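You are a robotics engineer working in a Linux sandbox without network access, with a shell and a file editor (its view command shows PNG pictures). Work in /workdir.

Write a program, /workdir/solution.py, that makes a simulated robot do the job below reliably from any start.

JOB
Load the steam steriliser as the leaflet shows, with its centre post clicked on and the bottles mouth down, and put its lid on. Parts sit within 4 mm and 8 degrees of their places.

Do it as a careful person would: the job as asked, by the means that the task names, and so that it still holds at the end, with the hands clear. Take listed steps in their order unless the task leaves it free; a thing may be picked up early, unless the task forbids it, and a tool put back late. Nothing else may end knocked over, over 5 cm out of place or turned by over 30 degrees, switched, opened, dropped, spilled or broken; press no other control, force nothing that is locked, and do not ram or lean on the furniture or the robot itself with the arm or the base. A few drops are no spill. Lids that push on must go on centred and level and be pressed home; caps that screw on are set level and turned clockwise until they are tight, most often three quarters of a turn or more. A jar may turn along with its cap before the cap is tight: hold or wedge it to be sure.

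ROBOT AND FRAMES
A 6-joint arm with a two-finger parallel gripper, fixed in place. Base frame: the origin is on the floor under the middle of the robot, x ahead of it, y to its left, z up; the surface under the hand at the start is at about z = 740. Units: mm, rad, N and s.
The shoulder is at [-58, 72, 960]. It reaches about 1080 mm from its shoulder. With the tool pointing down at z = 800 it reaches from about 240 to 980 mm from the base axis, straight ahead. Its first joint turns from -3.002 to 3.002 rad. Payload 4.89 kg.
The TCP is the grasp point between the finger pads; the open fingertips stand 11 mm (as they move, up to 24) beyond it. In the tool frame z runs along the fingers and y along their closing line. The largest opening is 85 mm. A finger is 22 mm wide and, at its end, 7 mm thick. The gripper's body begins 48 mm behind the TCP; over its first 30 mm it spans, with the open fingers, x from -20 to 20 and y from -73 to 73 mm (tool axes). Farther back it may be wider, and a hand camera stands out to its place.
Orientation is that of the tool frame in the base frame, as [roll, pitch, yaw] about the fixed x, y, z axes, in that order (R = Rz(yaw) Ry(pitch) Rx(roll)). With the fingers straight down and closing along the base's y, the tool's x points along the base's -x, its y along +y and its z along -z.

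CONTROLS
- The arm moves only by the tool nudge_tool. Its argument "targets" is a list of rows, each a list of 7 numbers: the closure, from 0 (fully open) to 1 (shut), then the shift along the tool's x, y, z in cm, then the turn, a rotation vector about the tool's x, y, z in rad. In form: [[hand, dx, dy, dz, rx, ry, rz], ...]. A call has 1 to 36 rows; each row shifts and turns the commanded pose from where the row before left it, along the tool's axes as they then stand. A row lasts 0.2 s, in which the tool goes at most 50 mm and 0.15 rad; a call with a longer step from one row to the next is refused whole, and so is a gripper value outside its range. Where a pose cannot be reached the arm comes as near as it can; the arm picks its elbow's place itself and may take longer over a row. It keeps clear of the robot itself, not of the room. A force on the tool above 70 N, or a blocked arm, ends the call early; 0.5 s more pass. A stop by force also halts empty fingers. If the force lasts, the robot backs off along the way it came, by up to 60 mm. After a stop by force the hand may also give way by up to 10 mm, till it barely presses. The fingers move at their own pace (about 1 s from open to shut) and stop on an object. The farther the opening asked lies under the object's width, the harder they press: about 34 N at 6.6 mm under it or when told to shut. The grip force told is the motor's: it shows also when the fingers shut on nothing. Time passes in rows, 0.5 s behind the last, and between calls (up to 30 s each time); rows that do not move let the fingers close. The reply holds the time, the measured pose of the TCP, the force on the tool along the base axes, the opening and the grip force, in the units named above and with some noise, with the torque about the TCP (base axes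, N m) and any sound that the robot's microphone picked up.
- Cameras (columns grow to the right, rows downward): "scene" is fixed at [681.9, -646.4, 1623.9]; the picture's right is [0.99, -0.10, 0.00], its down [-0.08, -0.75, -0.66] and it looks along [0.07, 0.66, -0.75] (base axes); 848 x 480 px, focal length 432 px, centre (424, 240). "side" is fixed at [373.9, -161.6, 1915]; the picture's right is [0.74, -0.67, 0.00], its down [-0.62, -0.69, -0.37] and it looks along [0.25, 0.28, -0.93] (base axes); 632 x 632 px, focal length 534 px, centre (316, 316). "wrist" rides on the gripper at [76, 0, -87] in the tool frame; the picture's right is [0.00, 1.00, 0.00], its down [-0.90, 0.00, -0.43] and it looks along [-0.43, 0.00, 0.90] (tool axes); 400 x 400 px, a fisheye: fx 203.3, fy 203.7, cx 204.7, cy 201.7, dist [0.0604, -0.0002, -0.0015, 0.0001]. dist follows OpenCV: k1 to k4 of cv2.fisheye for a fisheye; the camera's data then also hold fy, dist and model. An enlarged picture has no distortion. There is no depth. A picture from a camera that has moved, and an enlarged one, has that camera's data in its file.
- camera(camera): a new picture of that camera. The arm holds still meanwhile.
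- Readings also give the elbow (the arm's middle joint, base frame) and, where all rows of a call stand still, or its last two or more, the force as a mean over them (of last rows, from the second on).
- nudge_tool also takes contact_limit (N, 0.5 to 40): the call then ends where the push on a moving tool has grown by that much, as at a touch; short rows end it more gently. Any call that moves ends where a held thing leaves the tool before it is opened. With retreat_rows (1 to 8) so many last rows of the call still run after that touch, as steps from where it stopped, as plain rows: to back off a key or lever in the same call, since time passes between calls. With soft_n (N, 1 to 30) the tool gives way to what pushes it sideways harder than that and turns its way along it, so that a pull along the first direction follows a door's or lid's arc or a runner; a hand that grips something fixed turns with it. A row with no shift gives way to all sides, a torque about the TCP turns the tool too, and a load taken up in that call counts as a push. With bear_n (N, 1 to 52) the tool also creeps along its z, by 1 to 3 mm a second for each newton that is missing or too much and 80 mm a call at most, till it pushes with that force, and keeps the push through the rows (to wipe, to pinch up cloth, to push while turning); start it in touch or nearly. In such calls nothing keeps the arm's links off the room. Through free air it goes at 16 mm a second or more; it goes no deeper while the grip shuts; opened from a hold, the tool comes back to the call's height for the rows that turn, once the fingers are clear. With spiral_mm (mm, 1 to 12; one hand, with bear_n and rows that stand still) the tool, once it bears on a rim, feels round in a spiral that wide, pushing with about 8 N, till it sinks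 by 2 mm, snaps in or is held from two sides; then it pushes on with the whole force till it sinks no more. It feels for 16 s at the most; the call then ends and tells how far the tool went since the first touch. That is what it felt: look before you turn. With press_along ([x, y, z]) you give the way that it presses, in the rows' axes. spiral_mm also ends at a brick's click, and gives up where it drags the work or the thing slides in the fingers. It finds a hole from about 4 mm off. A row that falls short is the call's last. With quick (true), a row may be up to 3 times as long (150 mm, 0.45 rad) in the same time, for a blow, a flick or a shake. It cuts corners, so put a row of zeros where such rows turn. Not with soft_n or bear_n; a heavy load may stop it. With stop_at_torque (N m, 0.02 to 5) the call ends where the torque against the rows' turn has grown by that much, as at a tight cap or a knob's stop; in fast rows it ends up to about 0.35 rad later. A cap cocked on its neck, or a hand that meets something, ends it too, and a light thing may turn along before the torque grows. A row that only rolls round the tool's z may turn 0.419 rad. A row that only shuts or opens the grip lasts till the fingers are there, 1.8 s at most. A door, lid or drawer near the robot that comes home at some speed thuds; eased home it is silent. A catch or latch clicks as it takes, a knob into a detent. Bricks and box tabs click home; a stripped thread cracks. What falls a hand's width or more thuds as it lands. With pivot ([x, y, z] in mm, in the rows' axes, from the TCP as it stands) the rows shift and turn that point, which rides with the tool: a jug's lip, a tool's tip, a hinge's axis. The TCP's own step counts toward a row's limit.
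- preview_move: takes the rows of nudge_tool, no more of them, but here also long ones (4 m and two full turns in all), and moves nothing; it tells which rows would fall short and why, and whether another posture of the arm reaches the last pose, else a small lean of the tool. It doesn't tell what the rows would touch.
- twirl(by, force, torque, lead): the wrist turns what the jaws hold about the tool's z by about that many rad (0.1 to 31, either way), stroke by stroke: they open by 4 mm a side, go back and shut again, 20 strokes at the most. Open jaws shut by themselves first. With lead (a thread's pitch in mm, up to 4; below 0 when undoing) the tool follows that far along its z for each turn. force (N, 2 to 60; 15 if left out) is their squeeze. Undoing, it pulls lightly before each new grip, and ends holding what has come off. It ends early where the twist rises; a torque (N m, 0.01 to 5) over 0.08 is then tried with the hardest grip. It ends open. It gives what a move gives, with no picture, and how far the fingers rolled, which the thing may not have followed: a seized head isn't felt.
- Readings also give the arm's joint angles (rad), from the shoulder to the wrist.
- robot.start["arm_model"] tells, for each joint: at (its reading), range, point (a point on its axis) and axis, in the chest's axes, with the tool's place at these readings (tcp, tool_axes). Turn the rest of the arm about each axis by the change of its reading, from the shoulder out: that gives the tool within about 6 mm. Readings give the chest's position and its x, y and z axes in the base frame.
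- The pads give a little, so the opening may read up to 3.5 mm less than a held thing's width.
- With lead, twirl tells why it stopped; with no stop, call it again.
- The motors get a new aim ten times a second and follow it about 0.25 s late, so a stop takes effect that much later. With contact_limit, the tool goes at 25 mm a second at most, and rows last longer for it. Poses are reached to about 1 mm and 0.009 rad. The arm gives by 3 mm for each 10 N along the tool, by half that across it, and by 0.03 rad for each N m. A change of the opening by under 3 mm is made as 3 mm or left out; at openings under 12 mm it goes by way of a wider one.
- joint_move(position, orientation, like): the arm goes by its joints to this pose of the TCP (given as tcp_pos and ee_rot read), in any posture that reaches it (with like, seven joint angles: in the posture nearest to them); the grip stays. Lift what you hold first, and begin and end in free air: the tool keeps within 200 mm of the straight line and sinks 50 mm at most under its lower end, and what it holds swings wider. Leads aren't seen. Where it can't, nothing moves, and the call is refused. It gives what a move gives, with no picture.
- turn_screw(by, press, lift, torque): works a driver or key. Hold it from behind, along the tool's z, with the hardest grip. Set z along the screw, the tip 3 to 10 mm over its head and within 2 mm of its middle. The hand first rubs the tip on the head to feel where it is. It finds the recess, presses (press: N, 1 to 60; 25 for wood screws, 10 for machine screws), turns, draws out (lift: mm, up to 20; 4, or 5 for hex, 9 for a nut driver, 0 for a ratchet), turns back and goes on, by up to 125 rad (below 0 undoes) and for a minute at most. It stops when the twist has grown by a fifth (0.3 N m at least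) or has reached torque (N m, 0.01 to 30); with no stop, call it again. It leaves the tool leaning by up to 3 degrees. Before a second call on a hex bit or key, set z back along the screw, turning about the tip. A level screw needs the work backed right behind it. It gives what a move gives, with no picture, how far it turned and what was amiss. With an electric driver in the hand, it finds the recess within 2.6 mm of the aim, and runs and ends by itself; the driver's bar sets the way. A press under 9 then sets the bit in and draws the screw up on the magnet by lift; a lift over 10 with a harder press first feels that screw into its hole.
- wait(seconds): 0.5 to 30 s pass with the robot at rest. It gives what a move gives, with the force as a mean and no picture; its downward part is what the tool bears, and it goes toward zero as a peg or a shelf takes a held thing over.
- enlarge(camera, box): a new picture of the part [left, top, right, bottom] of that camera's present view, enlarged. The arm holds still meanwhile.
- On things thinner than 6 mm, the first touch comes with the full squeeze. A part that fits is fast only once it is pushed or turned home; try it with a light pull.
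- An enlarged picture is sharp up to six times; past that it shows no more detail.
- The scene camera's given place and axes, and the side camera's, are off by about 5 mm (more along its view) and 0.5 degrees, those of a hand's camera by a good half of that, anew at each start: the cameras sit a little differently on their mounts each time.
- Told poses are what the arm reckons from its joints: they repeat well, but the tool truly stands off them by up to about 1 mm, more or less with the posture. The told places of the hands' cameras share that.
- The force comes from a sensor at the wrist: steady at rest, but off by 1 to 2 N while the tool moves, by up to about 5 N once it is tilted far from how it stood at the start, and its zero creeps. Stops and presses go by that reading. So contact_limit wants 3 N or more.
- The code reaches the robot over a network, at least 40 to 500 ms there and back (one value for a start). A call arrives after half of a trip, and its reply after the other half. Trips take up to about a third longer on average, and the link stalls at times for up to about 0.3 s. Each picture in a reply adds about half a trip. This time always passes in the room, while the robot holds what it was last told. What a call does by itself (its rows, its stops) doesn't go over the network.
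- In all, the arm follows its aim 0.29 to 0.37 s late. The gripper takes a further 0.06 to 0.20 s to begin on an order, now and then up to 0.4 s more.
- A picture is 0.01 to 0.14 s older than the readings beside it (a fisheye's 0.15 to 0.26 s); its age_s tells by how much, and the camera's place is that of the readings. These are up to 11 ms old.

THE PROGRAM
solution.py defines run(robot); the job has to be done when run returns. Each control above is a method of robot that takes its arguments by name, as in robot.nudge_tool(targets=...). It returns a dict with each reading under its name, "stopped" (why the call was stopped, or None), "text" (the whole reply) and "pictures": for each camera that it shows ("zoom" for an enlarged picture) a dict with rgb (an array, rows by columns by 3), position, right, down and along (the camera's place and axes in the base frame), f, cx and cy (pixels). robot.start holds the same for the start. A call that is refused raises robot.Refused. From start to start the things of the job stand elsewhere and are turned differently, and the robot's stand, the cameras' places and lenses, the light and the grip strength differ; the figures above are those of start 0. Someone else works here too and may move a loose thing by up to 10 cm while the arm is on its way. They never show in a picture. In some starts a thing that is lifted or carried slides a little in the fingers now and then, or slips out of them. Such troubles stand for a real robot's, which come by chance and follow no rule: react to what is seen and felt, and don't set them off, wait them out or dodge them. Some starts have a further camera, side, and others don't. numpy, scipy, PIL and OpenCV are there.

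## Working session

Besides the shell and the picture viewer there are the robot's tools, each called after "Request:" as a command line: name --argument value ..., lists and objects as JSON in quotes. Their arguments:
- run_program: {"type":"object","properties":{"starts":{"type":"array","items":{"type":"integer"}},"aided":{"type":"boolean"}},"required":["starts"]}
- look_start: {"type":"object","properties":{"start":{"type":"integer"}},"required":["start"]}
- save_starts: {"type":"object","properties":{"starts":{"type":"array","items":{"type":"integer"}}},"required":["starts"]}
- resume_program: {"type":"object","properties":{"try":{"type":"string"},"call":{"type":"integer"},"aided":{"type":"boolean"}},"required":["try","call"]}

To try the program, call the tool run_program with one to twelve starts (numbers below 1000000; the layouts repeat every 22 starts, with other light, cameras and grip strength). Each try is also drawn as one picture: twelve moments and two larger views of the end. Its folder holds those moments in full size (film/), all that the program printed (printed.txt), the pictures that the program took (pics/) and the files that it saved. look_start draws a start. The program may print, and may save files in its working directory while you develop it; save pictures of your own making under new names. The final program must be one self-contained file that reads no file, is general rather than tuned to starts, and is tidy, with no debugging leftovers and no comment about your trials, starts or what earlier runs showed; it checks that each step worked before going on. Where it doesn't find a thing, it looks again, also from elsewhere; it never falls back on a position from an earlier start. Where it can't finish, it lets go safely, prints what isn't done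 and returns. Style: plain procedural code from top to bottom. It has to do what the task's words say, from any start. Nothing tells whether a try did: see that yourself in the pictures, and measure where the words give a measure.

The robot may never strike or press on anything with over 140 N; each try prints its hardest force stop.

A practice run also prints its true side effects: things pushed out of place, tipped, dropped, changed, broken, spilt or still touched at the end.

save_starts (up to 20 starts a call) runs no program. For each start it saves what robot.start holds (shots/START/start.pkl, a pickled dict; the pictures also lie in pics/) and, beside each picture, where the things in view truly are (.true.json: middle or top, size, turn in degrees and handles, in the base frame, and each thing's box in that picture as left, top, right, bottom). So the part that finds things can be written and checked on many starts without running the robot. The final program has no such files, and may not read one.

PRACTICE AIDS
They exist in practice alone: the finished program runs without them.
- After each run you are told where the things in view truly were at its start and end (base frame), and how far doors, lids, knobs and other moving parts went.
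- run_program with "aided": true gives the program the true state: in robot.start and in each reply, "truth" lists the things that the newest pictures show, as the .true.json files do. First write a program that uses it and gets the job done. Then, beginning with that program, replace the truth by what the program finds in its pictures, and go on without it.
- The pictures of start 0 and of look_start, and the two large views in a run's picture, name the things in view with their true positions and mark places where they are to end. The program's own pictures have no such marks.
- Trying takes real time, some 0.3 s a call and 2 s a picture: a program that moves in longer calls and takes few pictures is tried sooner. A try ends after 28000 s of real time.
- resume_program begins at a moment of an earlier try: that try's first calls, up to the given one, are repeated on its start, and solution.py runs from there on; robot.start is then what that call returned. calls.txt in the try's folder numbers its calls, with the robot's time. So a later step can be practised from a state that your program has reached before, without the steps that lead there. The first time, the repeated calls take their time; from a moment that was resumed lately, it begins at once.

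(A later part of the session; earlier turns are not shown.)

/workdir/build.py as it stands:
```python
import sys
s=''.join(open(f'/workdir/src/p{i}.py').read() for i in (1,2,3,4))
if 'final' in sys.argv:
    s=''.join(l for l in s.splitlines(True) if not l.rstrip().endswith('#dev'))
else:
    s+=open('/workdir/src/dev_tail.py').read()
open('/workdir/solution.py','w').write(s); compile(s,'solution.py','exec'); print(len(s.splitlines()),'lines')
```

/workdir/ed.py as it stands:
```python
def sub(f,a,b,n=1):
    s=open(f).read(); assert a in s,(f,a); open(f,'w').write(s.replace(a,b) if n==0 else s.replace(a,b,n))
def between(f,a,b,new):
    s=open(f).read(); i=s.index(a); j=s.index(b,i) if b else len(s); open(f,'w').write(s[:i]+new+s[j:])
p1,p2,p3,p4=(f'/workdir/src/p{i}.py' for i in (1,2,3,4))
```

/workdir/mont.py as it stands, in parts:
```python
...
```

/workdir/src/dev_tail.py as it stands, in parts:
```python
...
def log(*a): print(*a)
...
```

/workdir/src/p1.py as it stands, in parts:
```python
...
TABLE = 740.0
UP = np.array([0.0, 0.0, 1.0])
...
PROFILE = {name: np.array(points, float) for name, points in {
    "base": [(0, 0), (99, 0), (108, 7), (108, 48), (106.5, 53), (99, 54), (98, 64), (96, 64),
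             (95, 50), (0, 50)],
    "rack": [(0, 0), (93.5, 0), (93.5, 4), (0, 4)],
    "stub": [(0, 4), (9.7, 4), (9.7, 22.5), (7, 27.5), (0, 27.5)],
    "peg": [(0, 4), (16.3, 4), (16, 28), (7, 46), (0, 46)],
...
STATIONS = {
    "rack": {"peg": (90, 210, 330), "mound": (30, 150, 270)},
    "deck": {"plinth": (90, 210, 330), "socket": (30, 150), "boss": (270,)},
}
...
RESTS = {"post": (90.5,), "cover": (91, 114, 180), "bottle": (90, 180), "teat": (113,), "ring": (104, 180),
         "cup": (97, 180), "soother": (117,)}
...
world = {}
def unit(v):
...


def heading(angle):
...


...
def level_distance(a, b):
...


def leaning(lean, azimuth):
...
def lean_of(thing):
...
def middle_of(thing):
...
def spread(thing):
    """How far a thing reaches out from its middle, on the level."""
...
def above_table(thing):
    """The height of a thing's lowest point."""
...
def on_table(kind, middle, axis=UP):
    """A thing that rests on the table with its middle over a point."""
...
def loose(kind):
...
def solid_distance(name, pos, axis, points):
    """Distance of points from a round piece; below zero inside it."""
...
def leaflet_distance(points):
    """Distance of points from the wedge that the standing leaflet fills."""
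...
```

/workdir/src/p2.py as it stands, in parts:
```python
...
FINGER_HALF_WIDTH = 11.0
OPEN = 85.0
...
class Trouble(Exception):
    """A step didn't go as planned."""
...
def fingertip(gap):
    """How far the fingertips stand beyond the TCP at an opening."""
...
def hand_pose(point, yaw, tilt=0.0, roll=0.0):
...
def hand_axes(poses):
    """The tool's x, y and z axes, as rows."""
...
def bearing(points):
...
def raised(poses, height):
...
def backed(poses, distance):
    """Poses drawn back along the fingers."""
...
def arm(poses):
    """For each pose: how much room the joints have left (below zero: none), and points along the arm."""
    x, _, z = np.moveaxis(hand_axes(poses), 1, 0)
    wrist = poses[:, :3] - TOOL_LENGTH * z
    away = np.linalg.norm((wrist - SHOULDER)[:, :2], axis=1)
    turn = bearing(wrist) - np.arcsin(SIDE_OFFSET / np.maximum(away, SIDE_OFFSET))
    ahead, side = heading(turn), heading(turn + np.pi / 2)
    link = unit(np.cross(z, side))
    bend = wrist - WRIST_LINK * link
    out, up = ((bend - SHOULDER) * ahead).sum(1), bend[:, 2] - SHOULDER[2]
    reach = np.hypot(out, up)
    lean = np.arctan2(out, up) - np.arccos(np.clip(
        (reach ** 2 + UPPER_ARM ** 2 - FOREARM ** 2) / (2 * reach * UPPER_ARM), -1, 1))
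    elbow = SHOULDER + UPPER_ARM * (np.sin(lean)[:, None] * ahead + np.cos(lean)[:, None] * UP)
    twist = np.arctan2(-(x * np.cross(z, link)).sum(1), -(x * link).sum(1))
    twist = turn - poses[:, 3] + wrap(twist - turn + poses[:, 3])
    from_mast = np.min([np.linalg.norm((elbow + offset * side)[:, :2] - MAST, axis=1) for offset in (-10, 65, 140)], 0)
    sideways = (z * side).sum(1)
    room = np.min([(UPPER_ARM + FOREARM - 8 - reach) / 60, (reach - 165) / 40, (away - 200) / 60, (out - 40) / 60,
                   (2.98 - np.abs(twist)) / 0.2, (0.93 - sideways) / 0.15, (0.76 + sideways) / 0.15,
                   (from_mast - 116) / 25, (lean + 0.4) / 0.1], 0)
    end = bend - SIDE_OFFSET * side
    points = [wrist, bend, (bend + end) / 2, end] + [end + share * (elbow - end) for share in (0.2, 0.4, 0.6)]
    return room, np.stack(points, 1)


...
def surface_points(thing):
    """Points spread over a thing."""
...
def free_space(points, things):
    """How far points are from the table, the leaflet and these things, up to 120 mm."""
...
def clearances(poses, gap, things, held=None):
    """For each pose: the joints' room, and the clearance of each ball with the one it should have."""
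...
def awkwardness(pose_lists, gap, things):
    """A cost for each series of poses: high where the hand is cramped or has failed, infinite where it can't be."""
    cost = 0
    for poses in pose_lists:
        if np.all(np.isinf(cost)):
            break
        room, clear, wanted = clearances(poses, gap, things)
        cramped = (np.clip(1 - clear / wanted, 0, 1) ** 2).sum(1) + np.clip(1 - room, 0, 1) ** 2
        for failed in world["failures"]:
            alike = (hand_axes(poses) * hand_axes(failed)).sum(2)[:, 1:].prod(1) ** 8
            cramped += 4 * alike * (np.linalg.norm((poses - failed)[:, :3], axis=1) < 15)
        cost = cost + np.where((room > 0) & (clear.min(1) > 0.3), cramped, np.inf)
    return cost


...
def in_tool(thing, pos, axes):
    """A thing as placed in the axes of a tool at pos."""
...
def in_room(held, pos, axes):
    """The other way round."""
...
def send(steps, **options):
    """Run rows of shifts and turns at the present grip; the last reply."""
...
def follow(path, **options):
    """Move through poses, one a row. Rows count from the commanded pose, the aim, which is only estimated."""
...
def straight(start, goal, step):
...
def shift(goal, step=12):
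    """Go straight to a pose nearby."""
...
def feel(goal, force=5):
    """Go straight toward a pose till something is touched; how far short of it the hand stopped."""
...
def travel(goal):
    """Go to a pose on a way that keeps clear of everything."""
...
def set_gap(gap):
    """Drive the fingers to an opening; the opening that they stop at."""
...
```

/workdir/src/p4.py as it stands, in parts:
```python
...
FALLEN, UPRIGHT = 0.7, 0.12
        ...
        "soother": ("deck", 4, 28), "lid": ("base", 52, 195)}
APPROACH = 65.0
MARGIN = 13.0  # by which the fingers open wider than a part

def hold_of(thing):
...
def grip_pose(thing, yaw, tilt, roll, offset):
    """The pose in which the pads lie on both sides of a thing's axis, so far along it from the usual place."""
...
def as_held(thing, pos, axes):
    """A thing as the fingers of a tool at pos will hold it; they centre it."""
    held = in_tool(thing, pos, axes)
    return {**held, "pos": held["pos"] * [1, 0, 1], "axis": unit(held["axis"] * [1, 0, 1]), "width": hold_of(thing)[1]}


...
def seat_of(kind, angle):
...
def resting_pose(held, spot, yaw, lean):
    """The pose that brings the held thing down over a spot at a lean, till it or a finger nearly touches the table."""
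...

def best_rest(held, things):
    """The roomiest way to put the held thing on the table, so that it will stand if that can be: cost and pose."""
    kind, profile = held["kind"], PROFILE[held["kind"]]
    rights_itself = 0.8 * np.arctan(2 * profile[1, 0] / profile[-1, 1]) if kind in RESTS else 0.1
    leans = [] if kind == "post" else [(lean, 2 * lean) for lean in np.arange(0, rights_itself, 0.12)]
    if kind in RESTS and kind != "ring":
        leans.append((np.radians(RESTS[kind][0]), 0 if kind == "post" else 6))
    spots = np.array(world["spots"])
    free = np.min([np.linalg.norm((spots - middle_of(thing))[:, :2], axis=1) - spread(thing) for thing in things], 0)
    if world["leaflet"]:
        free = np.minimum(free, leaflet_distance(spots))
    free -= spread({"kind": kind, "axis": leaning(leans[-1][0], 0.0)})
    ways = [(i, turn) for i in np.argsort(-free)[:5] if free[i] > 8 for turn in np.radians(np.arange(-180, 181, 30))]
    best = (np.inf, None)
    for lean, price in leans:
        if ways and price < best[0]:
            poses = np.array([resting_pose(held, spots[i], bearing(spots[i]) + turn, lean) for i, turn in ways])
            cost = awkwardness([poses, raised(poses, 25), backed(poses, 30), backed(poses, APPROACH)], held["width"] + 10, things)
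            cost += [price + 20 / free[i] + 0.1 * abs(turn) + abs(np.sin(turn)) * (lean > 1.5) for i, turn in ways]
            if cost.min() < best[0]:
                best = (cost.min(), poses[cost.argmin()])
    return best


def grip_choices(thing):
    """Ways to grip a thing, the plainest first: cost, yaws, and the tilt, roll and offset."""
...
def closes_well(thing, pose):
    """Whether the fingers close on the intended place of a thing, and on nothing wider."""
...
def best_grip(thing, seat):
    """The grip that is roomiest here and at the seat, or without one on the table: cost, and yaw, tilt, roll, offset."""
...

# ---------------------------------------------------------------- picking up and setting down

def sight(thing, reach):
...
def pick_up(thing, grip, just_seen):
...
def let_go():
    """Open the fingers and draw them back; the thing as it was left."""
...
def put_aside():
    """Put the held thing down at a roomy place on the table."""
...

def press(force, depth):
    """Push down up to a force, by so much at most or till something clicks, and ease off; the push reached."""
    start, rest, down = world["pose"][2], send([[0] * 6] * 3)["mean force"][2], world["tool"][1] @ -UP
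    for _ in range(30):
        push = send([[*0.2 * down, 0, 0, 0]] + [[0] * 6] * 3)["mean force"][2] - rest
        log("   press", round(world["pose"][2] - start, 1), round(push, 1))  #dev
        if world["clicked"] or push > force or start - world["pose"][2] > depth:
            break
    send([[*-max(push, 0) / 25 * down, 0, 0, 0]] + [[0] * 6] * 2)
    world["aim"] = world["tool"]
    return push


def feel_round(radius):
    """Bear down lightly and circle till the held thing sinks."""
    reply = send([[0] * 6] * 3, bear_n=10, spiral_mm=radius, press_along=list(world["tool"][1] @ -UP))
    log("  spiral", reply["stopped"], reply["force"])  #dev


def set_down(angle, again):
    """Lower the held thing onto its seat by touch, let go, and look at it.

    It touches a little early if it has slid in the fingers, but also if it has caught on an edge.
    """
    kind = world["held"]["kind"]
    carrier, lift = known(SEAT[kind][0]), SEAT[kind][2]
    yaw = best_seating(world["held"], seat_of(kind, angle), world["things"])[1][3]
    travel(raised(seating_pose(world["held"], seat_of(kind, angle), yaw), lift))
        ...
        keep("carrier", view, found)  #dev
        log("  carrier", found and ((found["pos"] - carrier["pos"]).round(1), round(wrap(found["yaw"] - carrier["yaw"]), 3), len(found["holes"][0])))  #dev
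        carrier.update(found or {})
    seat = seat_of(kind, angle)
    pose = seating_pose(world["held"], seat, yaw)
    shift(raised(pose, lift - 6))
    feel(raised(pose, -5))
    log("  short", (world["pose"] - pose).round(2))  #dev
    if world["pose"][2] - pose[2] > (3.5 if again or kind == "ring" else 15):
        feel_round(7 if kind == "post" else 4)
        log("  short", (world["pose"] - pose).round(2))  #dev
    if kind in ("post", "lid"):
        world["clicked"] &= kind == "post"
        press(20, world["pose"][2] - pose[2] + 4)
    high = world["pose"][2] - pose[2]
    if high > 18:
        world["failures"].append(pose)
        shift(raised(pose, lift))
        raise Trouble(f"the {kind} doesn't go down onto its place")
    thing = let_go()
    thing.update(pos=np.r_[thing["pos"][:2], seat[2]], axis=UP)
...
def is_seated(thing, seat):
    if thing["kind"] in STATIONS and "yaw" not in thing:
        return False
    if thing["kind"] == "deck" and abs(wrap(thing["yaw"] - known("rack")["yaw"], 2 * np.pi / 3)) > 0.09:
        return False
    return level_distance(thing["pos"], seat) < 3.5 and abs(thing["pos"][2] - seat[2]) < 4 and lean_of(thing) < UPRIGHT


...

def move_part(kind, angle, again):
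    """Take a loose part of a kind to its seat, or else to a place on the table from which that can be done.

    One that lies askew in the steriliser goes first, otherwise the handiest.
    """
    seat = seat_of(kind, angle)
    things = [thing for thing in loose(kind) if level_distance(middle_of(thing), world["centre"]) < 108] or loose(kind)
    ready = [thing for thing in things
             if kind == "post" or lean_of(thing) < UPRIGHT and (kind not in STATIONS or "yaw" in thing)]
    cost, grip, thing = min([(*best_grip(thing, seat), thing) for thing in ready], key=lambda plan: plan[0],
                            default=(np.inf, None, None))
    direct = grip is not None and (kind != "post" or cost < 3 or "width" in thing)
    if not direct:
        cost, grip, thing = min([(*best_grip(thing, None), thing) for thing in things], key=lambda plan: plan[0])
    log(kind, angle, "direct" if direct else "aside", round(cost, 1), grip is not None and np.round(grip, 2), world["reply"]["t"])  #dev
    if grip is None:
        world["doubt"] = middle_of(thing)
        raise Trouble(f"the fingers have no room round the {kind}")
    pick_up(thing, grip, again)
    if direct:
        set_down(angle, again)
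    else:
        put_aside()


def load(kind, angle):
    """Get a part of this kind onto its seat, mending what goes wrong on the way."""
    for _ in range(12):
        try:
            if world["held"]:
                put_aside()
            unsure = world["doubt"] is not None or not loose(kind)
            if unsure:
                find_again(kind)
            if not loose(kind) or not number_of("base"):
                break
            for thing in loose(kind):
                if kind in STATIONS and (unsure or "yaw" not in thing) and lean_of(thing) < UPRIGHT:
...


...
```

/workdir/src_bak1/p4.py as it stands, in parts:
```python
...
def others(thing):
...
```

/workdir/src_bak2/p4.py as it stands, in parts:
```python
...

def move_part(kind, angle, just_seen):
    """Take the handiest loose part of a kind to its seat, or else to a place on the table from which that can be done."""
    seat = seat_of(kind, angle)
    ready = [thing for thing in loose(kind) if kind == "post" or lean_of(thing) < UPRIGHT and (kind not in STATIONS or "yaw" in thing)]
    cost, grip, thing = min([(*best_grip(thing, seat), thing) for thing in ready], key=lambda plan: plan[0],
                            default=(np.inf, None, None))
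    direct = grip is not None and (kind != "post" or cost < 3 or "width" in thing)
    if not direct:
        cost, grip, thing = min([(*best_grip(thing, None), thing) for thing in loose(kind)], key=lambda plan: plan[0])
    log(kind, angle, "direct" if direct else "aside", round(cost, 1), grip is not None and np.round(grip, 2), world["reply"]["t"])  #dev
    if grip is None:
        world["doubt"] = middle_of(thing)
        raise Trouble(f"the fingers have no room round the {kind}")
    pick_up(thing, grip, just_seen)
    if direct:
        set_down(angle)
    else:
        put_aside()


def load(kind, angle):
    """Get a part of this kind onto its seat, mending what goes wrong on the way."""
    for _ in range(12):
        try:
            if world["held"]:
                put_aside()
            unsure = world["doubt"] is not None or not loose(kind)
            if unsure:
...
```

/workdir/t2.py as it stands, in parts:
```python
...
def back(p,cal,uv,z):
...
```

```bash
cd /workdir && python3 - <<'E'
from ed import *
sub(p2,'(2.98 - np.abs(twist))','(3.02 - np.abs(twist))')
sub(p4,'2 * np.pi / 3)) > 0.09','2 * np.pi / 3)) > 0.055')
between(p4,'def feel_round(','def set_down(','''def feel_round(radius):
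    """Bear down lightly and circle till the held thing sinks; if it doesn't, go back."""
    start = world["pose"]
    reply = send([[0] * 6] * 3, bear_n=10, spiral_mm=radius, press_along=list(world["tool"][1] @ -UP))
    log("  spiral", reply["stopped"], reply["force"])  #dev
    if world["pose"][2] > start[2] - 3:
        follow(straight(world["pose"], start, 2))


''')
sub(p4,'''(3.5 if again or kind == "ring" else 15)''','''(15 if kind in PRESSED else 3.5 if again else 8)''')
sub(p4,'''    if kind in ("post", "lid"):
        world["clicked"] &=''','''    if kind in PRESSED:
        world["clicked"] &=''')
sub(p4,'APPROACH = 65.0\n','PRESSED = ("post", "lid")\nAPPROACH = 65.0\n')
# spots
sub(p4,'''    spots = np.array(world["spots"])
    free = np.min([np.linalg.norm((spots - middle_of(thing))[:, :2], axis=1) - spread(thing) for thing in things], 0)
    if world["leaflet"]:
        free = np.minimum(free, leaflet_distance(spots))
    free -= spread({"kind": kind, "axis": leaning(leans[-1][0], 0.0)})
    ways = [(i, turn) for i in np.argsort(-free)[:5] if free[i] > 8 for turn in np.radians(np.arange(-180, 181, 30))]
''','''    ways = roomy_spots(spread({"kind": kind, "axis": leaning(leans[-1][0], 0.0)}), things)
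''')
sub(p4,'''            poses = np.array([resting_pose(held, spots[i], bearing(spots[i]) + turn, lean) for i, turn in ways])
''','''            poses = np.array([resting_pose(held, spot, bearing(spot) + turn, lean) for spot, turn, _ in ways])
''')
sub(p4,'''[price + 20 / free[i] + 0.1 * abs(turn) + abs(np.sin(turn)) * (lean > 1.5) for i, turn in ways]''','''[price + more + abs(np.sin(turn)) * (lean > 1.5) for _, turn, more in ways]''')
sub(p4,'''def best_rest(''','''def roomy_spots(radius, things):
    """The roomiest of the places where parts stood at first, each with turns of the hand off its bearing and a cost."""
    spots = np.array(world["spots"])
    free = np.min([np.linalg.norm((spots - middle_of(thing))[:, :2], axis=1) - spread(thing) for thing in things], 0)
    free = (np.minimum(free, leaflet_distance(spots)) if world["leaflet"] else free) - radius
    return [(spots[i], turn, 20 / free[i] + 0.1 * abs(turn)) for i in np.argsort(-free)[:7] if free[i] > 8
            for turn in np.radians(np.arange(-180, 181, 30))]


def best_rest(''')
sub(p4,'''# ---------------------------------------------------------------- picking up and setting down
''','''def any_pinch(thing):
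    """The roomiest way to pinch a thing at all, however it lies: the pose and the opening; None if there is none."""
    points, best = surface_points(thing) - middle_of(thing), (np.inf, None)
    for yaw in bearing(thing["pos"]) + np.radians(np.arange(-180, 181, 15)):
        gap = min(np.ptp(points @ heading(yaw + np.pi / 2)) + 8, OPEN)
        poses = np.array([hand_pose(middle_of(thing), yaw, tilt) for tilt in np.arange(-0.9, 1, 0.15)])
        poses = backed(poses, fingertip(gap) - 5)
        corners = poses[:, 2] - np.abs(hand_axes(poses)[:, ::2, 2]) @ [FINGER_HALF_WIDTH, fingertip(gap - 25)]
        poses[:, 2] += np.maximum(TABLE + above_table(thing) + 2.5 - corners, 0)
        cost = awkwardness([poses, backed(poses, 30), backed(poses, APPROACH), raised(poses, 30)], gap, world["things"])
        cost += np.abs(poses[:, 4]) + gap / 30
        if cost.min() < best[0]:
            best = (cost.min(), (poses[cost.argmin()], gap))
    return best[1]


# ---------------------------------------------------------------- picking up and setting down
''')
sub(p4,'''def press(force''','''def fetch_out(thing):
    """Pinch a thing that lies too cramped for a proper grip, and lay it down as it is where there is room."""
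    world["doubt"] = middle_of(thing)
    pinch = any_pinch(thing)
    log("  pinch", pinch)  #dev
    if pinch is None:
        raise Trouble(f"the fingers have no room round the {thing['kind']}")
    pose, gap = pinch
    set_gap(gap)
    travel(backed(pose, APPROACH))
    feel(pose)
    world["failures"].append(pose)
    if set_gap(0) < 6:
        set_gap(gap)
        shift(backed(pose, APPROACH))
        raise Trouble(f"the fingers didn't get hold of the {thing['kind']}")
    held = {**in_tool(thing, *world["tool"]), "width": world["reply"]["finger_gap"], "askew": True}
    world.update(held=held, things=others(thing))
    shift(raised(pose, 30), 6)
    put_aside()


def press(force''')
sub(p4,'''    kind, profile = held["kind"], PROFILE[held["kind"]]
''','''    kind, profile = held["kind"], PROFILE[held["kind"]]
''')
between(p4,'def move_part(','def load(','''def move_part(kind, angle, just_seen):
    """Take a loose part of a kind to its seat, or else to a place on the table from which that can be done.

    One that lies amiss in the steriliser goes first, otherwise the handiest.
    """
    seat = seat_of(kind, angle)
    amiss = [thing for thing in loose(kind) if level_distance(middle_of(thing), world["centre"]) < 108]
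    things = amiss or loose(kind)
    ready = [thing for thing in things
             if kind == "post" or lean_of(thing) < UPRIGHT and (kind not in STATIONS or "yaw" in thing)]
    cost, grip, thing = min([(*best_grip(thing, seat), thing) for thing in ready], key=lambda plan: plan[0],
                            default=(np.inf, None, None))
    direct = grip is not None and (kind != "post" or cost < 3 or "width" in thing)
    if not direct:
        cost, grip, thing = min([(*best_grip(thing, None), thing) for thing in things], key=lambda plan: plan[0])
    log(kind, angle, "direct" if direct else "aside", round(cost, 1), grip is not None and np.round(grip, 2), world["reply"]["t"])  #dev
    if grip is None:
        fetch_out(thing)
        return
    pick_up(thing, grip, just_seen)
    if direct:
        set_down(angle, bool(amiss))
    else:
        put_aside()


''')
E
sed -n '/^def resting_pose/,/^def grip_choices/p;/^def let_go/,/^def fetch_out/p' src/p4.py
```

```text
def resting_pose(held, spot, yaw, lean):
    """The pose that brings the held thing down over a spot at a lean, till it or a finger nearly touches the table."""
    pose = hand_pose(np.zeros(3), yaw, upright_tilt(held) - np.sign(upright_tilt(held)) * lean)
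    axes = hand_axes(pose)
    pose[:3] = on_table(held["kind"], spot, held["axis"] @ axes)["pos"] - held["pos"] @ axes
    pose[2] = max(pose[2], TABLE + 3.5 + np.abs(axes[::2, 2]) @ [FINGER_HALF_WIDTH, fingertip(held["width"])])
    return pose


def roomy_spots(radius, things):
    """The roomiest of the places where parts stood at first, each with turns of the hand off its bearing and a cost."""
    spots = np.array(world["spots"])
    free = np.min([np.linalg.norm((spots - middle_of(thing))[:, :2], axis=1) - spread(thing) for thing in things], 0)
    free = (np.minimum(free, leaflet_distance(spots)) if world["leaflet"] else free) - radius
    return [(spots[i], turn, 20 / free[i] + 0.1 * abs(turn)) for i in np.argsort(-free)[:7] if free[i] > 8
            for turn in np.radians(np.arange(-180, 181, 30))]


def best_rest(held, things):
    """The roomiest way to put the held thing on the table, so that it will stand if that can be: cost and pose."""
    kind, profile = held["kind"], PROFILE[held["kind"]]
    rights_itself = 0.8 * np.arctan(2 * profile[1, 0] / profile[-1, 1]) if kind in RESTS else 0.1
    leans = [] if kind == "post" else [(lean, 2 * lean) for lean in np.arange(0, rights_itself, 0.12)]
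    if kind in RESTS and kind != "ring":
        leans.append((np.radians(RESTS[kind][0]), 0 if kind == "post" else 6))
    ways = roomy_spots(spread({"kind": kind, "axis": leaning(leans[-1][0], 0.0)}), things)
    best = (np.inf, None)
    for lean, price in leans:
        if ways and price < best[0]:
            poses = np.array([resting_pose(held, spot, bearing(spot) + turn, lean) for spot, turn, _ in ways])
            cost = awkwardness([poses, raised(poses, 25), backed(poses, 30), backed(poses, APPROACH)], held["width"] + 10, things)
            cost += [price + more + abs(np.sin(turn)) * (lean > 1.5) for _, turn, more in ways]
            if cost.min() < best[0]:
                best = (cost.min(), poses[cost.argmin()])
    return best


def grip_choices(thing):
def let_go():
    """Open the fingers and draw them back; the thing as it was left."""
    thing = in_room(world["held"], *world["tool"])
    world.update(held=None, things=world["things"] + [thing])
    set_gap(thing["width"] + 10)
    shift(backed(world["pose"], APPROACH), 8)
    return thing


def put_aside():
    """Put the held thing down at a roomy place on the table."""
    cost, pose = best_rest(world["held"], world["things"])
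    if pose is None:
        raise Trouble(f"there is no room to put the {world['held']['kind']} down")
    log("  aside", round(cost, 1), pose.round(2), round(np.degrees(lean_of(in_room(world["held"], pose[:3], hand_axes(pose))))))  #dev
    travel(raised(pose, 25))
    feel(raised(pose, -2))
    thing = let_go()
    thing.update(on_table(thing["kind"], middle_of(thing), thing["axis"] if lean_of(thing) > 1.5 else UP))


def fetch_out(thing):
```

```bash
cd /workdir && python3 - <<'E'
from ed import *
between(p4,'def put_aside(','def fetch_out(','''def lay_down(pose):
    """Lower the held thing onto the table at a pose; the thing as it was left."""
    if pose is None:
        raise Trouble(f"there is no room to put the {world['held']['kind']} down")
    log("  aside", pose.round(2), round(np.degrees(lean_of(in_room(world["held"], pose[:3], hand_axes(pose))))))  #dev
    travel(raised(pose, 25))
    feel(raised(pose, -2))
    return let_go()


def put_aside():
    """Put the held thing down at a roomy place on the table."""
    thing = lay_down(best_rest(world["held"], world["things"])[1])
    thing.update(on_table(thing["kind"], middle_of(thing), thing["axis"] if lean_of(thing) > 1.5 else UP))


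''')
sub(p4,'''    held = {**in_tool(thing, *world["tool"]), "width": world["reply"]["finger_gap"], "askew": True}
    world.update(held=held, things=others(thing))
    shift(raised(pose, 30), 6)
    put_aside()
''','''    world.update(held={**in_tool(thing, *world["tool"]), "width": world["reply"]["finger_gap"]}, things=others(thing))
    shift(raised(pose, 30), 6)
    ways = [(hand_pose(np.r_[spot[:2], pose[2] - above_table(thing)], bearing(spot) + turn, pose[4]), cost)
            for spot, turn, cost in roomy_spots(spread(thing), world["things"])]
    poses = np.array([pose] + [way for way, _ in ways])
    cost = awkwardness([poses, raised(poses, 25), backed(poses, APPROACH)], gap, world["things"])
    world["doubt"] = middle_of(lay_down(poses[np.argmin(cost + np.r_[100, [more for _, more in ways]])]))
''')
E
python3 build.py
cat > t28.py <<'E'
# offline planning for fallen parts near a loaded steriliser
import sys,glob,time,collections; args=sys.argv[1:]; sys.argv=['x']
exec(open('kv.py').read().split("if __name__")[0])
W=pickle.load(open('tmp/w13.pkl','rb')); world.update(W,held=None,reply={'finger_gap':85},failures=[])
base=[t for t in W['things'] if 'placed' in t or t['kind']=='lid']
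world['spots']+= [p+50*h for p in world['spots'][2:] for h in heading(np.arange(6)*np.pi/3)]
rng=np.random.default_rng(0)
for kind in args:
  for lean in RESTS[kind]:
    C=collections.Counter(); t0=time.time()
    things0=[t for t in base if kind not in('post','cover','bottle') or t['kind'] in ('base','rack','lid')+(('post','cover') if kind=='bottle' else ('post',) if kind=='cover' else ())]
    for i in range(12):
        while True:
            t=on_table(kind,W['centre']+rng.uniform(125,200 if i<8 else 400)*heading(rng.uniform(0,6.3)),leaning(np.radians(lean),rng.uniform(0,6.3)))
            pts=surface_points(t); pts=pts[solid_distance(kind,t['pos'],t['axis'],pts)<1]
            if free_space(pts+UP*3,things0).min()>0 and middle_of(t)[0]>250: break
        seq=''
        for step in range(5):
            world['things']=things0+[t]
            cost,grip=best_grip(t,None)
            if grip is None:
                p=any_pinch(t)
                if p is None: seq+='X(%d,%d)'%(level_distance(middle_of(t),W['centre']),leaflet_distance(middle_of(t)[None])[0]); break
                seq+='p'; t=on_table(kind,roomy_spots(spread(t),things0)[0][0],leaning(np.radians(lean),rng.uniform(0,6.3))); continue
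            pose=grip_pose(t,*grip); held=as_held(t,pose[:3],hand_axes(pose)); c,rp=best_rest(held,things0)
            t=in_room(held,rp[:3],hand_axes(rp))
            if lean_of(t)<1.5 or kind=='post': seq+='U%d'%(10*round(np.degrees(lean_of(t))/10)); break
            seq+='l'; t=on_table(kind,middle_of(t),t['axis'])
        C[seq]+=1
    print(kind,lean,dict(C),'%.0fs'%(time.time()-t0),flush=True)
E
(timeout 550 python3 t28.py soother teat ring cup > tmp/a.txt 2>&1 & timeout 550 python3 t28.py cover bottle post > tmp/b.txt 2>&1; wait); cat tmp/a.txt tmp/b.txt
```

```text
1764 lines
soother 117 {'lU10': 3, 'U10': 5, 'U20': 1, 'pU10': 1, 'lllll': 2} 69s
teat 113 {'lU10': 6, 'lU30': 2, 'U20': 1, 'U10': 3} 35s
ring 104 {'U10': 2, 'U40': 2, 'U30': 1, 'U60': 1, 'U0': 3, 'U50': 1, 'pU0': 1, 'X(380,28)': 1} 18s
cover 91 {'U20': 3, 'U0': 6, 'pU0': 1, 'U30': 1, 'U10': 1} 11s
cover 114 {'U30': 6, 'U20': 2, 'pU0': 1, 'U0': 3} 18s
cover 180 {'lU0': 12} 66s
bottle 90 {'U0': 9, 'U10': 3} 6s
bottle 180 {'lU0': 12} 58s
post 90.5 {'U90': 12} 3s
```

```bash
cd /workdir && pgrep -a python3 | head; cat > t29.py <<'E'
import sys,glob,time,collections; args=sys.argv[1:]; sys.argv=['x']
exec(open('kv.py').read().split("if __name__")[0])
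W=pickle.load(open('tmp/w13.pkl','rb')); world.update(W,held=None,reply={'finger_gap':85},failures=[])
base=[t for t in W['things'] if 'placed' in t or t['kind']=='lid']
world['spots']+= [p+50*h for p in world['spots'][2:] for h in heading(np.arange(6)*np.pi/3)]
t=on_table(args[0],np.array([488,486,740.]),leaning(np.radians(float(args[1])),float(args[2]))); world['things']=base+[t]
for price,yaws,rest in sorted(grip_choices(t),key=lambda c:c[2][0])[::(2 if float(args[1])>170 else 1)]:
    poses=np.array([grip_pose(t,y,*rest) for y in yaws]); cw=closes_well(t,poses[0])
    c=awkwardness([poses,backed(poses,30),backed(poses,APPROACH),raised(poses,30)],hold_of(t)[1]+MARGIN,world['things']); i=c.argmin()
    o=''
    if np.isfinite(c[i]):
        held=as_held(t,poses[i,:3],hand_axes(poses[i])); cr,rp=best_rest(held,base)
        o=(round(cr,1),rp is not None and (rp[4].round(2),round(np.degrees(lean_of(in_room(held,rp[:3],hand_axes(rp)))))))
    cl=clearances(poses[i:i+1],hold_of(t)[1]+MARGIN,world['things'])[1][0]
    print(round(price,1),yaws[i].round(1),np.round(rest[0],2),cw,c[i].round(1),cl.min().round(1),cl.argmin(),o)
E
timeout 200 python3 t29.py ring 180 0 | sed 's/np.float64//g'
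```

```text
0.1 -2.6 -1.35 True inf -80.7 36 
0.2 -2.6 -1.2 True inf -39.2 36 
0.3 -1.8 -1.05 True 0.2 3.9 0 (inf, False)
0.5 -2.0 -0.9 True 0.0 5.0 0 (inf, False)
0.8 -2.0 -0.75 True 0.0 6.1 0 (inf, False)
1.1 -2.0 -0.6 True 0.0 6.4 0 (inf, False)
1.5 -2.0 -0.45 True 0.0 6.4 0 (inf, False)
1.9 -2.0 -0.3 True 0.0 6.3 0 (inf, False)
2.4 -2.0 -0.15 True 0.0 6.0 0 (inf, False)
3.0 -2.0 -0.0 True 0.0 5.6 0 (inf, False)
2.4 -2.0 0.15 True 0.0 6.0 2 (inf, False)
1.9 -2.0 0.3 True 0.0 6.3 2 (inf, False)
1.5 -2.0 0.45 True 0.0 6.4 2 (inf, False)
1.1 -1.8 0.6 True 0.0 6.4 2 (inf, False)
0.8 -1.5 0.75 True 0.0 6.1 2 (inf, False)
0.5 -2.6 0.9 True inf -0.6 29 
```

```bash
cd /workdir && python3 - <<'E'
from ed import *
between(p4,'def best_rest(','def grip_choices(','''def best_rest(held, things):
    """The roomiest way to put the held thing on the table, so that it will stand if that can be: cost and pose.

    A ring may be let go from a little higher, which gives the hand room to turn it over.
    """
    kind, profile = held["kind"], PROFILE[held["kind"]]
    rights_itself = 0.8 * np.arctan(2 * profile[1, 0] / profile[-1, 1]) if kind in RESTS else 0.1
    rests = [] if kind == "post" else [(lean, 0, 2 * lean) for lean in np.arange(0, rights_itself, 0.12)]
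    if kind == "ring":
        rests += [(rights_itself, height, height / 5) for height in (20, 30, 40)]
    elif kind in RESTS:
        rests.append((np.radians(RESTS[kind][0]), 0, 0 if kind == "post" else 6 * held["pick-ups"] ** 2))
    ways = roomy_spots(spread({"kind": kind, "axis": leaning(rests[-1][0], 0.0)}), things)
    best = (np.inf, None)
    for lean, height, price in rests:
        if ways and price < best[0]:
            poses = raised(np.array([resting_pose(held, spot, bearing(spot) + turn, lean) for spot, turn, _ in ways]), height)
            cost = awkwardness([poses, raised(poses, 25), backed(poses, 30), backed(poses, APPROACH)], held["width"] + 10, things)
            cost += [price + more + abs(np.sin(turn)) * (lean > 1.5) for _, turn, more in ways]
            if cost.min() < best[0]:
                best = (cost.min(), poses[cost.argmin()])
    return best


''')
sub(p4,'''    return {**held, "pos": held["pos"] * [1, 0, 1], "axis": unit(held["axis"] * [1, 0, 1]), "width": hold_of(thing)[1]}''',
'''    return {**held, "pos": held["pos"] * [1, 0, 1], "axis": unit(held["axis"] * [1, 0, 1]), "width": hold_of(thing)[1],
            "pick-ups": thing.get("pick-ups", 0) + 1}''')
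sub(p4,'''cost < 3 or "width" in thing)''','''cost < 3 or "pick-ups" in thing)''')
sub(p4,'''    world.update(held={**in_tool(thing, *world["tool"]), "width": world["reply"]["finger_gap"]}, things=others(thing))
''','''    held = {**in_tool(thing, *world["tool"]), "width": world["reply"]["finger_gap"], "pick-ups": 1}
    world.update(held=held, things=others(thing))
''')
sub(p2,'''    for poses in pose_lists:
        if np.all(np.isinf(cost)):
            break
        room, clear, wanted = clearances(poses, gap, things)
''','''    for poses in pose_lists:
        alive = np.isfinite(cost)
        if not alive.any():
            break
        poses = poses[alive]
        room, clear, wanted = clearances(poses, gap, things)
''')
sub(p2,'''    cost = 0
    for poses in pose_lists:''','''    cost = np.zeros(len(pose_lists[0]))
    for poses in pose_lists:''')
sub(p2,'''        cost = cost + np.where((room > 0)''','''        cost[alive] += np.where((room > 0)''')
sub('t28.py',"t=on_table(kind,middle_of(t),t['axis'])","t={**t,**on_table(kind,middle_of(t),t['axis'])}")
E
python3 build.py; timeout 200 python3 t29.py ring 180 0 | sed 's/np.float64//g' | sed -n '3,5p;14,16p';  timeout 200 python3 t29.py soother 117 0.8 | sed 's/np.float64//g' | grep -v " inf -"
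```

```text
1773 lines
0.3 -1.8 -1.05 True 0.2 3.9 0 ((4.9), ((1.12), 55))
0.5 -2.0 -0.9 True 0.0 5.0 0 ((9.6), ((1.27), 55))
0.8 -2.0 -0.75 True 0.0 6.1 0 (inf, False)
1.1 -1.8 0.6 True 0.0 6.4 2 ((9.9), ((-1.57), 55))
0.8 -1.5 0.75 True 0.0 6.1 2 ((4.7), ((-1.42), 55))
0.5 -2.6 0.9 True inf -0.6 29 
0.0 -5.5 -1.05 True inf 5.7 0 
5.1 -2.3 -1.05 True 5.7 5.7 0 ((6.1), ((-1.05), 117))
0.0 -5.5 -0.9 True inf 5.6 0 
4.4 -2.3 -0.9 True 2.7 5.6 0 ((6.1), ((-0.9), 117))
0.1 0.8 -0.75 True 0.2 5.8 0 ((6.1), ((-0.75), 117))
3.8 -2.3 -0.75 True 2.3 5.8 0 ((6.1), ((-0.75), 117))
0.2 0.8 -0.6 True 0.0 6.1 0 ((6.1), ((-0.6), 117))
3.2 -2.3 -0.6 True 2.0 6.1 0 ((6.1), ((-0.6), 117))
0.4 0.8 -0.45 True 0.0 6.7 0 ((6.1), ((-0.45), 117))
2.6 -2.3 -0.45 True 2.0 6.7 0 ((6.1), ((-0.45), 117))
0.6 0.8 -0.3 True 0.0 7.1 1 ((6.1), ((-0.3), 117))
2.1 -2.3 -0.3 True 2.1 7.0 3 ((6.1), ((-0.3), 117))
0.9 0.8 -0.15 True 0.0 7.1 18 ((6.1), ((-0.15), 117))
1.6 -2.3 -0.15 True 2.3 7.1 17 ((6.1), ((-0.15), 117))
1.3 0.8 -0.0 True 0.0 7.1 4 ((6.1), ((-0.0), 117))
1.3 -2.3 -0.0 True 2.6 7.1 3 ((6.1), ((-0.0), 117))
0.9 -2.3 0.15 True 2.9 7.1 3 ((6.1), ((0.15), 117))
1.6 0.8 0.15 True 0.0 7.1 4 ((6.1), ((0.15), 117))
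0.6 -2.3 0.3 True 3.4 7.1 1 ((6.1), ((0.3), 117))
2.1 0.8 0.3 True 0.0 7.0 4 ((6.1), ((0.3), 117))
0.4 -2.3 0.45 True inf 6.7 2 
2.6 0.8 0.45 True 0.0 6.7 2 ((6.1), ((0.45), 117))
0.2 -2.3 0.6 True inf 6.1 2 
3.2 0.8 0.6 True 0.0 6.1 2 ((6.1), ((0.6), 117))
0.1 -2.3 0.75 True inf 5.8 2 
3.8 0.8 0.75 True 0.0 5.8 2 ((6.1), ((0.75), 117))
0.0 -2.3 0.9 True inf 1.8 29 
4.4 0.8 0.9 True 0.8 1.8 29 ((6.8), ((0.9), 117))
```

```bash
cd /workdir; ls; wc -l src/*.py; cat src/p1.py
```

```text
build.py
cal0.npy
dev.py
ed.py
exp_lib.py
geo0.pkl
kv.py
mont.py
overview.txt
pics
runs
shots
solution.py
src
src_bak1
src_bak2
start0
t1.py
t10.py
t11.py
t12.py
t13.py
t14.py
t15.py
t16.py
t17.py
t18.py
t19.py
t2.py
t20.py
t21.py
t22.py
t23.py
t24.py
t25.py
t26.py
t27.py
t28.py
t29.py
t3.py
t4.py
t5.py
t6.py
t7.py
t8.py
t9.py
tmp
vis0.py
   48 src/dev_tail.py
   43 src/drop_tail.py
  206 src/p1.py
  326 src/p2.py
  544 src/p3.py
  649 src/p4.py
   21 src/prev_tail.py
 1837 total
"""Load the steam steriliser as its leaflet shows, and put its lid on.

Order: rack, post, covers, bottles, deck, teats, rings, cup, soothers, lid.

Every part is a solid of revolution, found by fitting its outline to pictures of
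the wrist camera. A thing is a dict with its kind, "pos" (the middle of its lower
end) and "axis". A hand pose is [x, y, z, yaw, tilt, roll]: the camera looks toward
the yaw, a positive tilt swings the fingers that way, and the roll takes the jaws'
closing line off the level. Units are mm, rad and N, in the base frame.
"""
import itertools

import cv2
import numpy as np
from scipy.ndimage import binary_fill_holes
from scipy.optimize import least_squares
from scipy.spatial.transform import Rotation

# ---------------------------------------------------------------- the parts

TABLE = 740.0
UP = np.array([0.0, 0.0, 1.0])

# (radius, height) from the lower end to the upper one
PROFILE = {name: np.array(points, float) for name, points in {
    "base": [(0, 0), (99, 0), (108, 7), (108, 48), (106.5, 53), (99, 54), (98, 64), (96, 64),
             (95, 50), (0, 50)],
    "rack": [(0, 0), (93.5, 0), (93.5, 4), (0, 4)],
    "stub": [(0, 4), (9.7, 4), (9.7, 22.5), (7, 27.5), (0, 27.5)],
    "peg": [(0, 4), (16.3, 4), (16, 28), (7, 46), (0, 46)],
    "mound": [(0, 4), (24.5, 4), (24.5, 9), (18, 16), (0, 16)],
    "deck": [(0, 0), (92.3, 0), (92.3, 8), (90, 8), (90, 4), (0, 4)],
    "hub": [(0, 4), (13, 4), (13, 31), (0, 31)],
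    "plinth": [(0, 4), (18.5, 4), (18.5, 20), (9, 20), (9, 27), (5, 32), (0, 32)],
    "socket": [(0, 4), (16, 4), (16, 11), (0, 11)],
    "boss": [(0, 4), (16, 4), (14.5, 12), (9, 18.5), (0, 18.5)],
    "lid": [(0, 0), (104, 0), (99, 168), (90, 181), (0, 184)],
    "knob": [(0, 184), (16.6, 184), (16.6, 208), (15, 211), (0, 211)],
    "post": [(0, 0), (16, 0), (16, 3.5), (14, 7.5), (14, 28.5), (11, 36), (11, 104), (15, 110),
             (15, 113), (8, 114), (8, 147), (3.8, 155), (0, 155)],
    "cover": [(0, 0), (26.8, 0), (26.7, 15), (25.5, 28), (21.5, 39), (19, 42), (11, 46.5), (0, 47.5)],
    "bottle": [(0, 0), (19.8, 0), (19.8, 17), (26.8, 25), (26.8, 103), (25, 105.5), (0, 105.5)],
    "bottle side": [(0, 0), (18.6, 0), (18.6, 17), (25, 23), (25, 102.5), (23.5, 104.8), (0, 104.8)],
    "bottle end": [(0, 103), (26.7, 103), (26.7, 103.5), (25, 105.5), (0, 105.5)],
    "teat": [(0, 0), (19, 0), (19, 2.3), (14.6, 2.3), (14.6, 10), (12.6, 15.6), (6.8, 22.2),
             (4.9, 26.7), (5.7, 32.6), (4.1, 35.3), (0, 35.8)],
    "ring": [(0, 0), (26.5, 0), (26.5, 8.2), (24.1, 8.6), (24.1, 18), (22.8, 20.1), (0, 20.1)],
    "cup": [(0, 0), (19.4, 0), (19.4, 2), (18.2, 2), (14.9, 36.7), (0, 36.7)],
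    "soother": [(0, 0), (11, 0), (11, 9), (21, 9.5), (21, 11.5), (11.5, 12.5), (11.5, 18), (5.8, 18),
                (5, 26.5), (7.4, 35.5), (5.5, 41), (0, 42.5)],
}.items()}

# What stands on the trays: the middle piece, and the stations by their angle in degrees
MIDDLE = {"rack": "stub", "deck": "hub", "lid": "knob"}
STATION_RADIUS = 61.0
STATIONS = {
    "rack": {"peg": (90, 210, 330), "mound": (30, 150, 270)},
    "deck": {"plinth": (90, 210, 330), "socket": (30, 150), "boss": (270,)},
}
PLATE = 4.0
HOLES = np.array([(r * np.cos(a), r * np.sin(a), PLATE) for r, angles in (
    (26.0, range(0, 360, 30)), (36.1, range(30, 390, 60)), (79.1, range(30, 390, 60)),
    (84.1, range(22, 382, 60)), (84.1, range(38, 398, 60))) for a in np.radians(angles)])
LEAFLET_HALF_WIDTH, LEAFLET_DEPTH, LEAFLET_HEIGHT = 210.0, 156.0, 252.0

COUNT = {"base": 1, "rack": 1, "deck": 1, "lid": 1, "post": 1, "cover": 3, "bottle": 3,
         "teat": 3, "ring": 3, "cup": 1, "soother": 2}
COLOUR = {"base": "white", "rack": "teal", "deck": "teal", "lid": "teal", "post": "white",
          "cover": "green", "bottle": "white", "teat": "yellow", "ring": "green",
          "cup": "purple", "soother": "yellow"}

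# The angles from upright, in degrees, at which a fallen part comes to rest
RESTS = {"post": (90.5,), "cover": (91, 114, 180), "bottle": (90, 180), "teat": (113,), "ring": (104, 180),
         "cup": (97, 180), "soother": (117,)}

# The robot, its latest reading, the camera's mount and all that has been found
world = {}


def unit(v):
    v = np.asarray(v, float)
    return v / (np.linalg.norm(v, axis=-1, keepdims=True) + 1e-12)


def heading(angle):
    return np.stack([np.cos(angle), np.sin(angle), np.zeros_like(angle)], -1)


def wrap(angle, period=2 * np.pi):
    return (angle + period / 2) % period - period / 2


def level_distance(a, b):
    return float(np.hypot(a[0] - b[0], a[1] - b[1]))


def leaning(lean, azimuth):
    return np.cos(lean) * UP + np.sin(lean) * heading(azimuth)


def lean_of(thing):
    return float(np.arccos(np.clip(thing["axis"][2], -1, 1)))


def shown(thing):
    """The piece of a thing that shows well in pictures: of the clear ones, not all does."""
    if thing["kind"] == "bottle":
        return "bottle end" if lean_of(thing) < 0.3 else "bottle side"
    return "knob" if thing["kind"] == "lid" else thing["kind"]


def middle_of(thing):
    return thing["pos"] + thing["axis"] * PROFILE[shown(thing)][[0, -1], 1].mean()


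def size_of(thing):
    profile = PROFILE[shown(thing)]
    return np.hypot(profile[:, 0].max(), np.ptp(profile[:, 1]) / 2)


def spread(thing):
    """How far a thing reaches out from its middle, on the level."""
    profile = PROFILE[thing["kind"]]
    return np.hypot(profile[:, 0].max(), np.sin(lean_of(thing)) * profile[-1, 1] / 2)


def above_table(thing):
    """The height of a thing's lowest point."""
    lean = lean_of(thing)
    return thing["pos"][2] + (PROFILE[thing["kind"]] @ [-np.sin(lean), np.cos(lean)]).min() - TABLE


def centred(kind, middle, axis=UP):
    """A thing with its middle at a point."""
    thing = {"kind": kind, "pos": np.zeros(3), "axis": axis}
    return {**thing, "pos": middle - middle_of(thing)}


def on_table(kind, middle, axis=UP):
    """A thing that rests on the table with its middle over a point."""
    thing = centred(kind, np.r_[middle[:2], TABLE], axis)
    return {**thing, "pos": thing["pos"] - above_table(thing) * UP}


def station(tray, degrees):
    return tray["pos"] + STATION_RADIUS * heading(tray["yaw"] + np.radians(degrees))


def known(kind):
    return next(thing for thing in world["things"] if thing["kind"] == kind)


def others(thing):
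    return [other for other in world["things"] if other is not thing]


def number_of(kind):
    return sum(thing["kind"] == kind for thing in world["things"])


def loose(kind):
    return [thing for thing in world["things"] if thing["kind"] == kind and "placed" not in thing]


def solids(thing):
    """The (profile name, position) of each round piece that a thing is made of."""
    kind = thing["kind"]
    pieces = [(kind, thing["pos"])]
    if kind in MIDDLE:
        pieces.append((MIDDLE[kind], thing["pos"]))
    if "yaw" in thing:
        pieces += [(name, station(thing, a)) for name, angles in STATIONS[kind].items() for a in angles]
    return pieces


def within(profile, r, z):
    """Whether the points (r, z) lie inside a profile."""
    inside = np.zeros(np.shape(r), bool)
    for (r0, z0), (r1, z1) in zip(profile[:-1], profile[1:]):
        if z0 != z1:
            inside ^= ((z0 <= z) != (z1 <= z)) & (r < r0 + (z - z0) * (r1 - r0) / (z1 - z0))
    return inside


def solid_distance(name, pos, axis, points):
    """Distance of points from a round piece; below zero inside it."""
    profile = PROFILE[name]
    z = (points - pos) @ axis
    r = np.linalg.norm(points - pos - z[:, None] * axis, axis=1)
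    step = np.diff(profile, axis=0)
    offset = np.stack([r, z], 1)[:, None] - profile[:-1]
    along = np.clip((offset * step).sum(2) / (step ** 2).sum(1), 0, 1)
    distance = np.linalg.norm(offset - along[..., None] * step, axis=2).min(1)
    return np.where(within(profile, r, z), -distance, distance)


def leaflet_distance(points):
    """Distance of points from the wedge that the standing leaflet fills."""
    foot, back = world["leaflet"]
    offset = points - foot
    depth, height = offset @ back, offset[:, 2]
    face = unit([-LEAFLET_HEIGHT, LEAFLET_DEPTH])
    front = np.max([depth * face[0] + height * face[1], -depth, height - LEAFLET_HEIGHT], 0)
    beside = np.abs(offset @ np.cross(UP, back)) - LEAFLET_HALF_WIDTH
    return np.where((front > 0) & (beside > 0), np.hypot(front, beside), np.maximum(front, beside))
```

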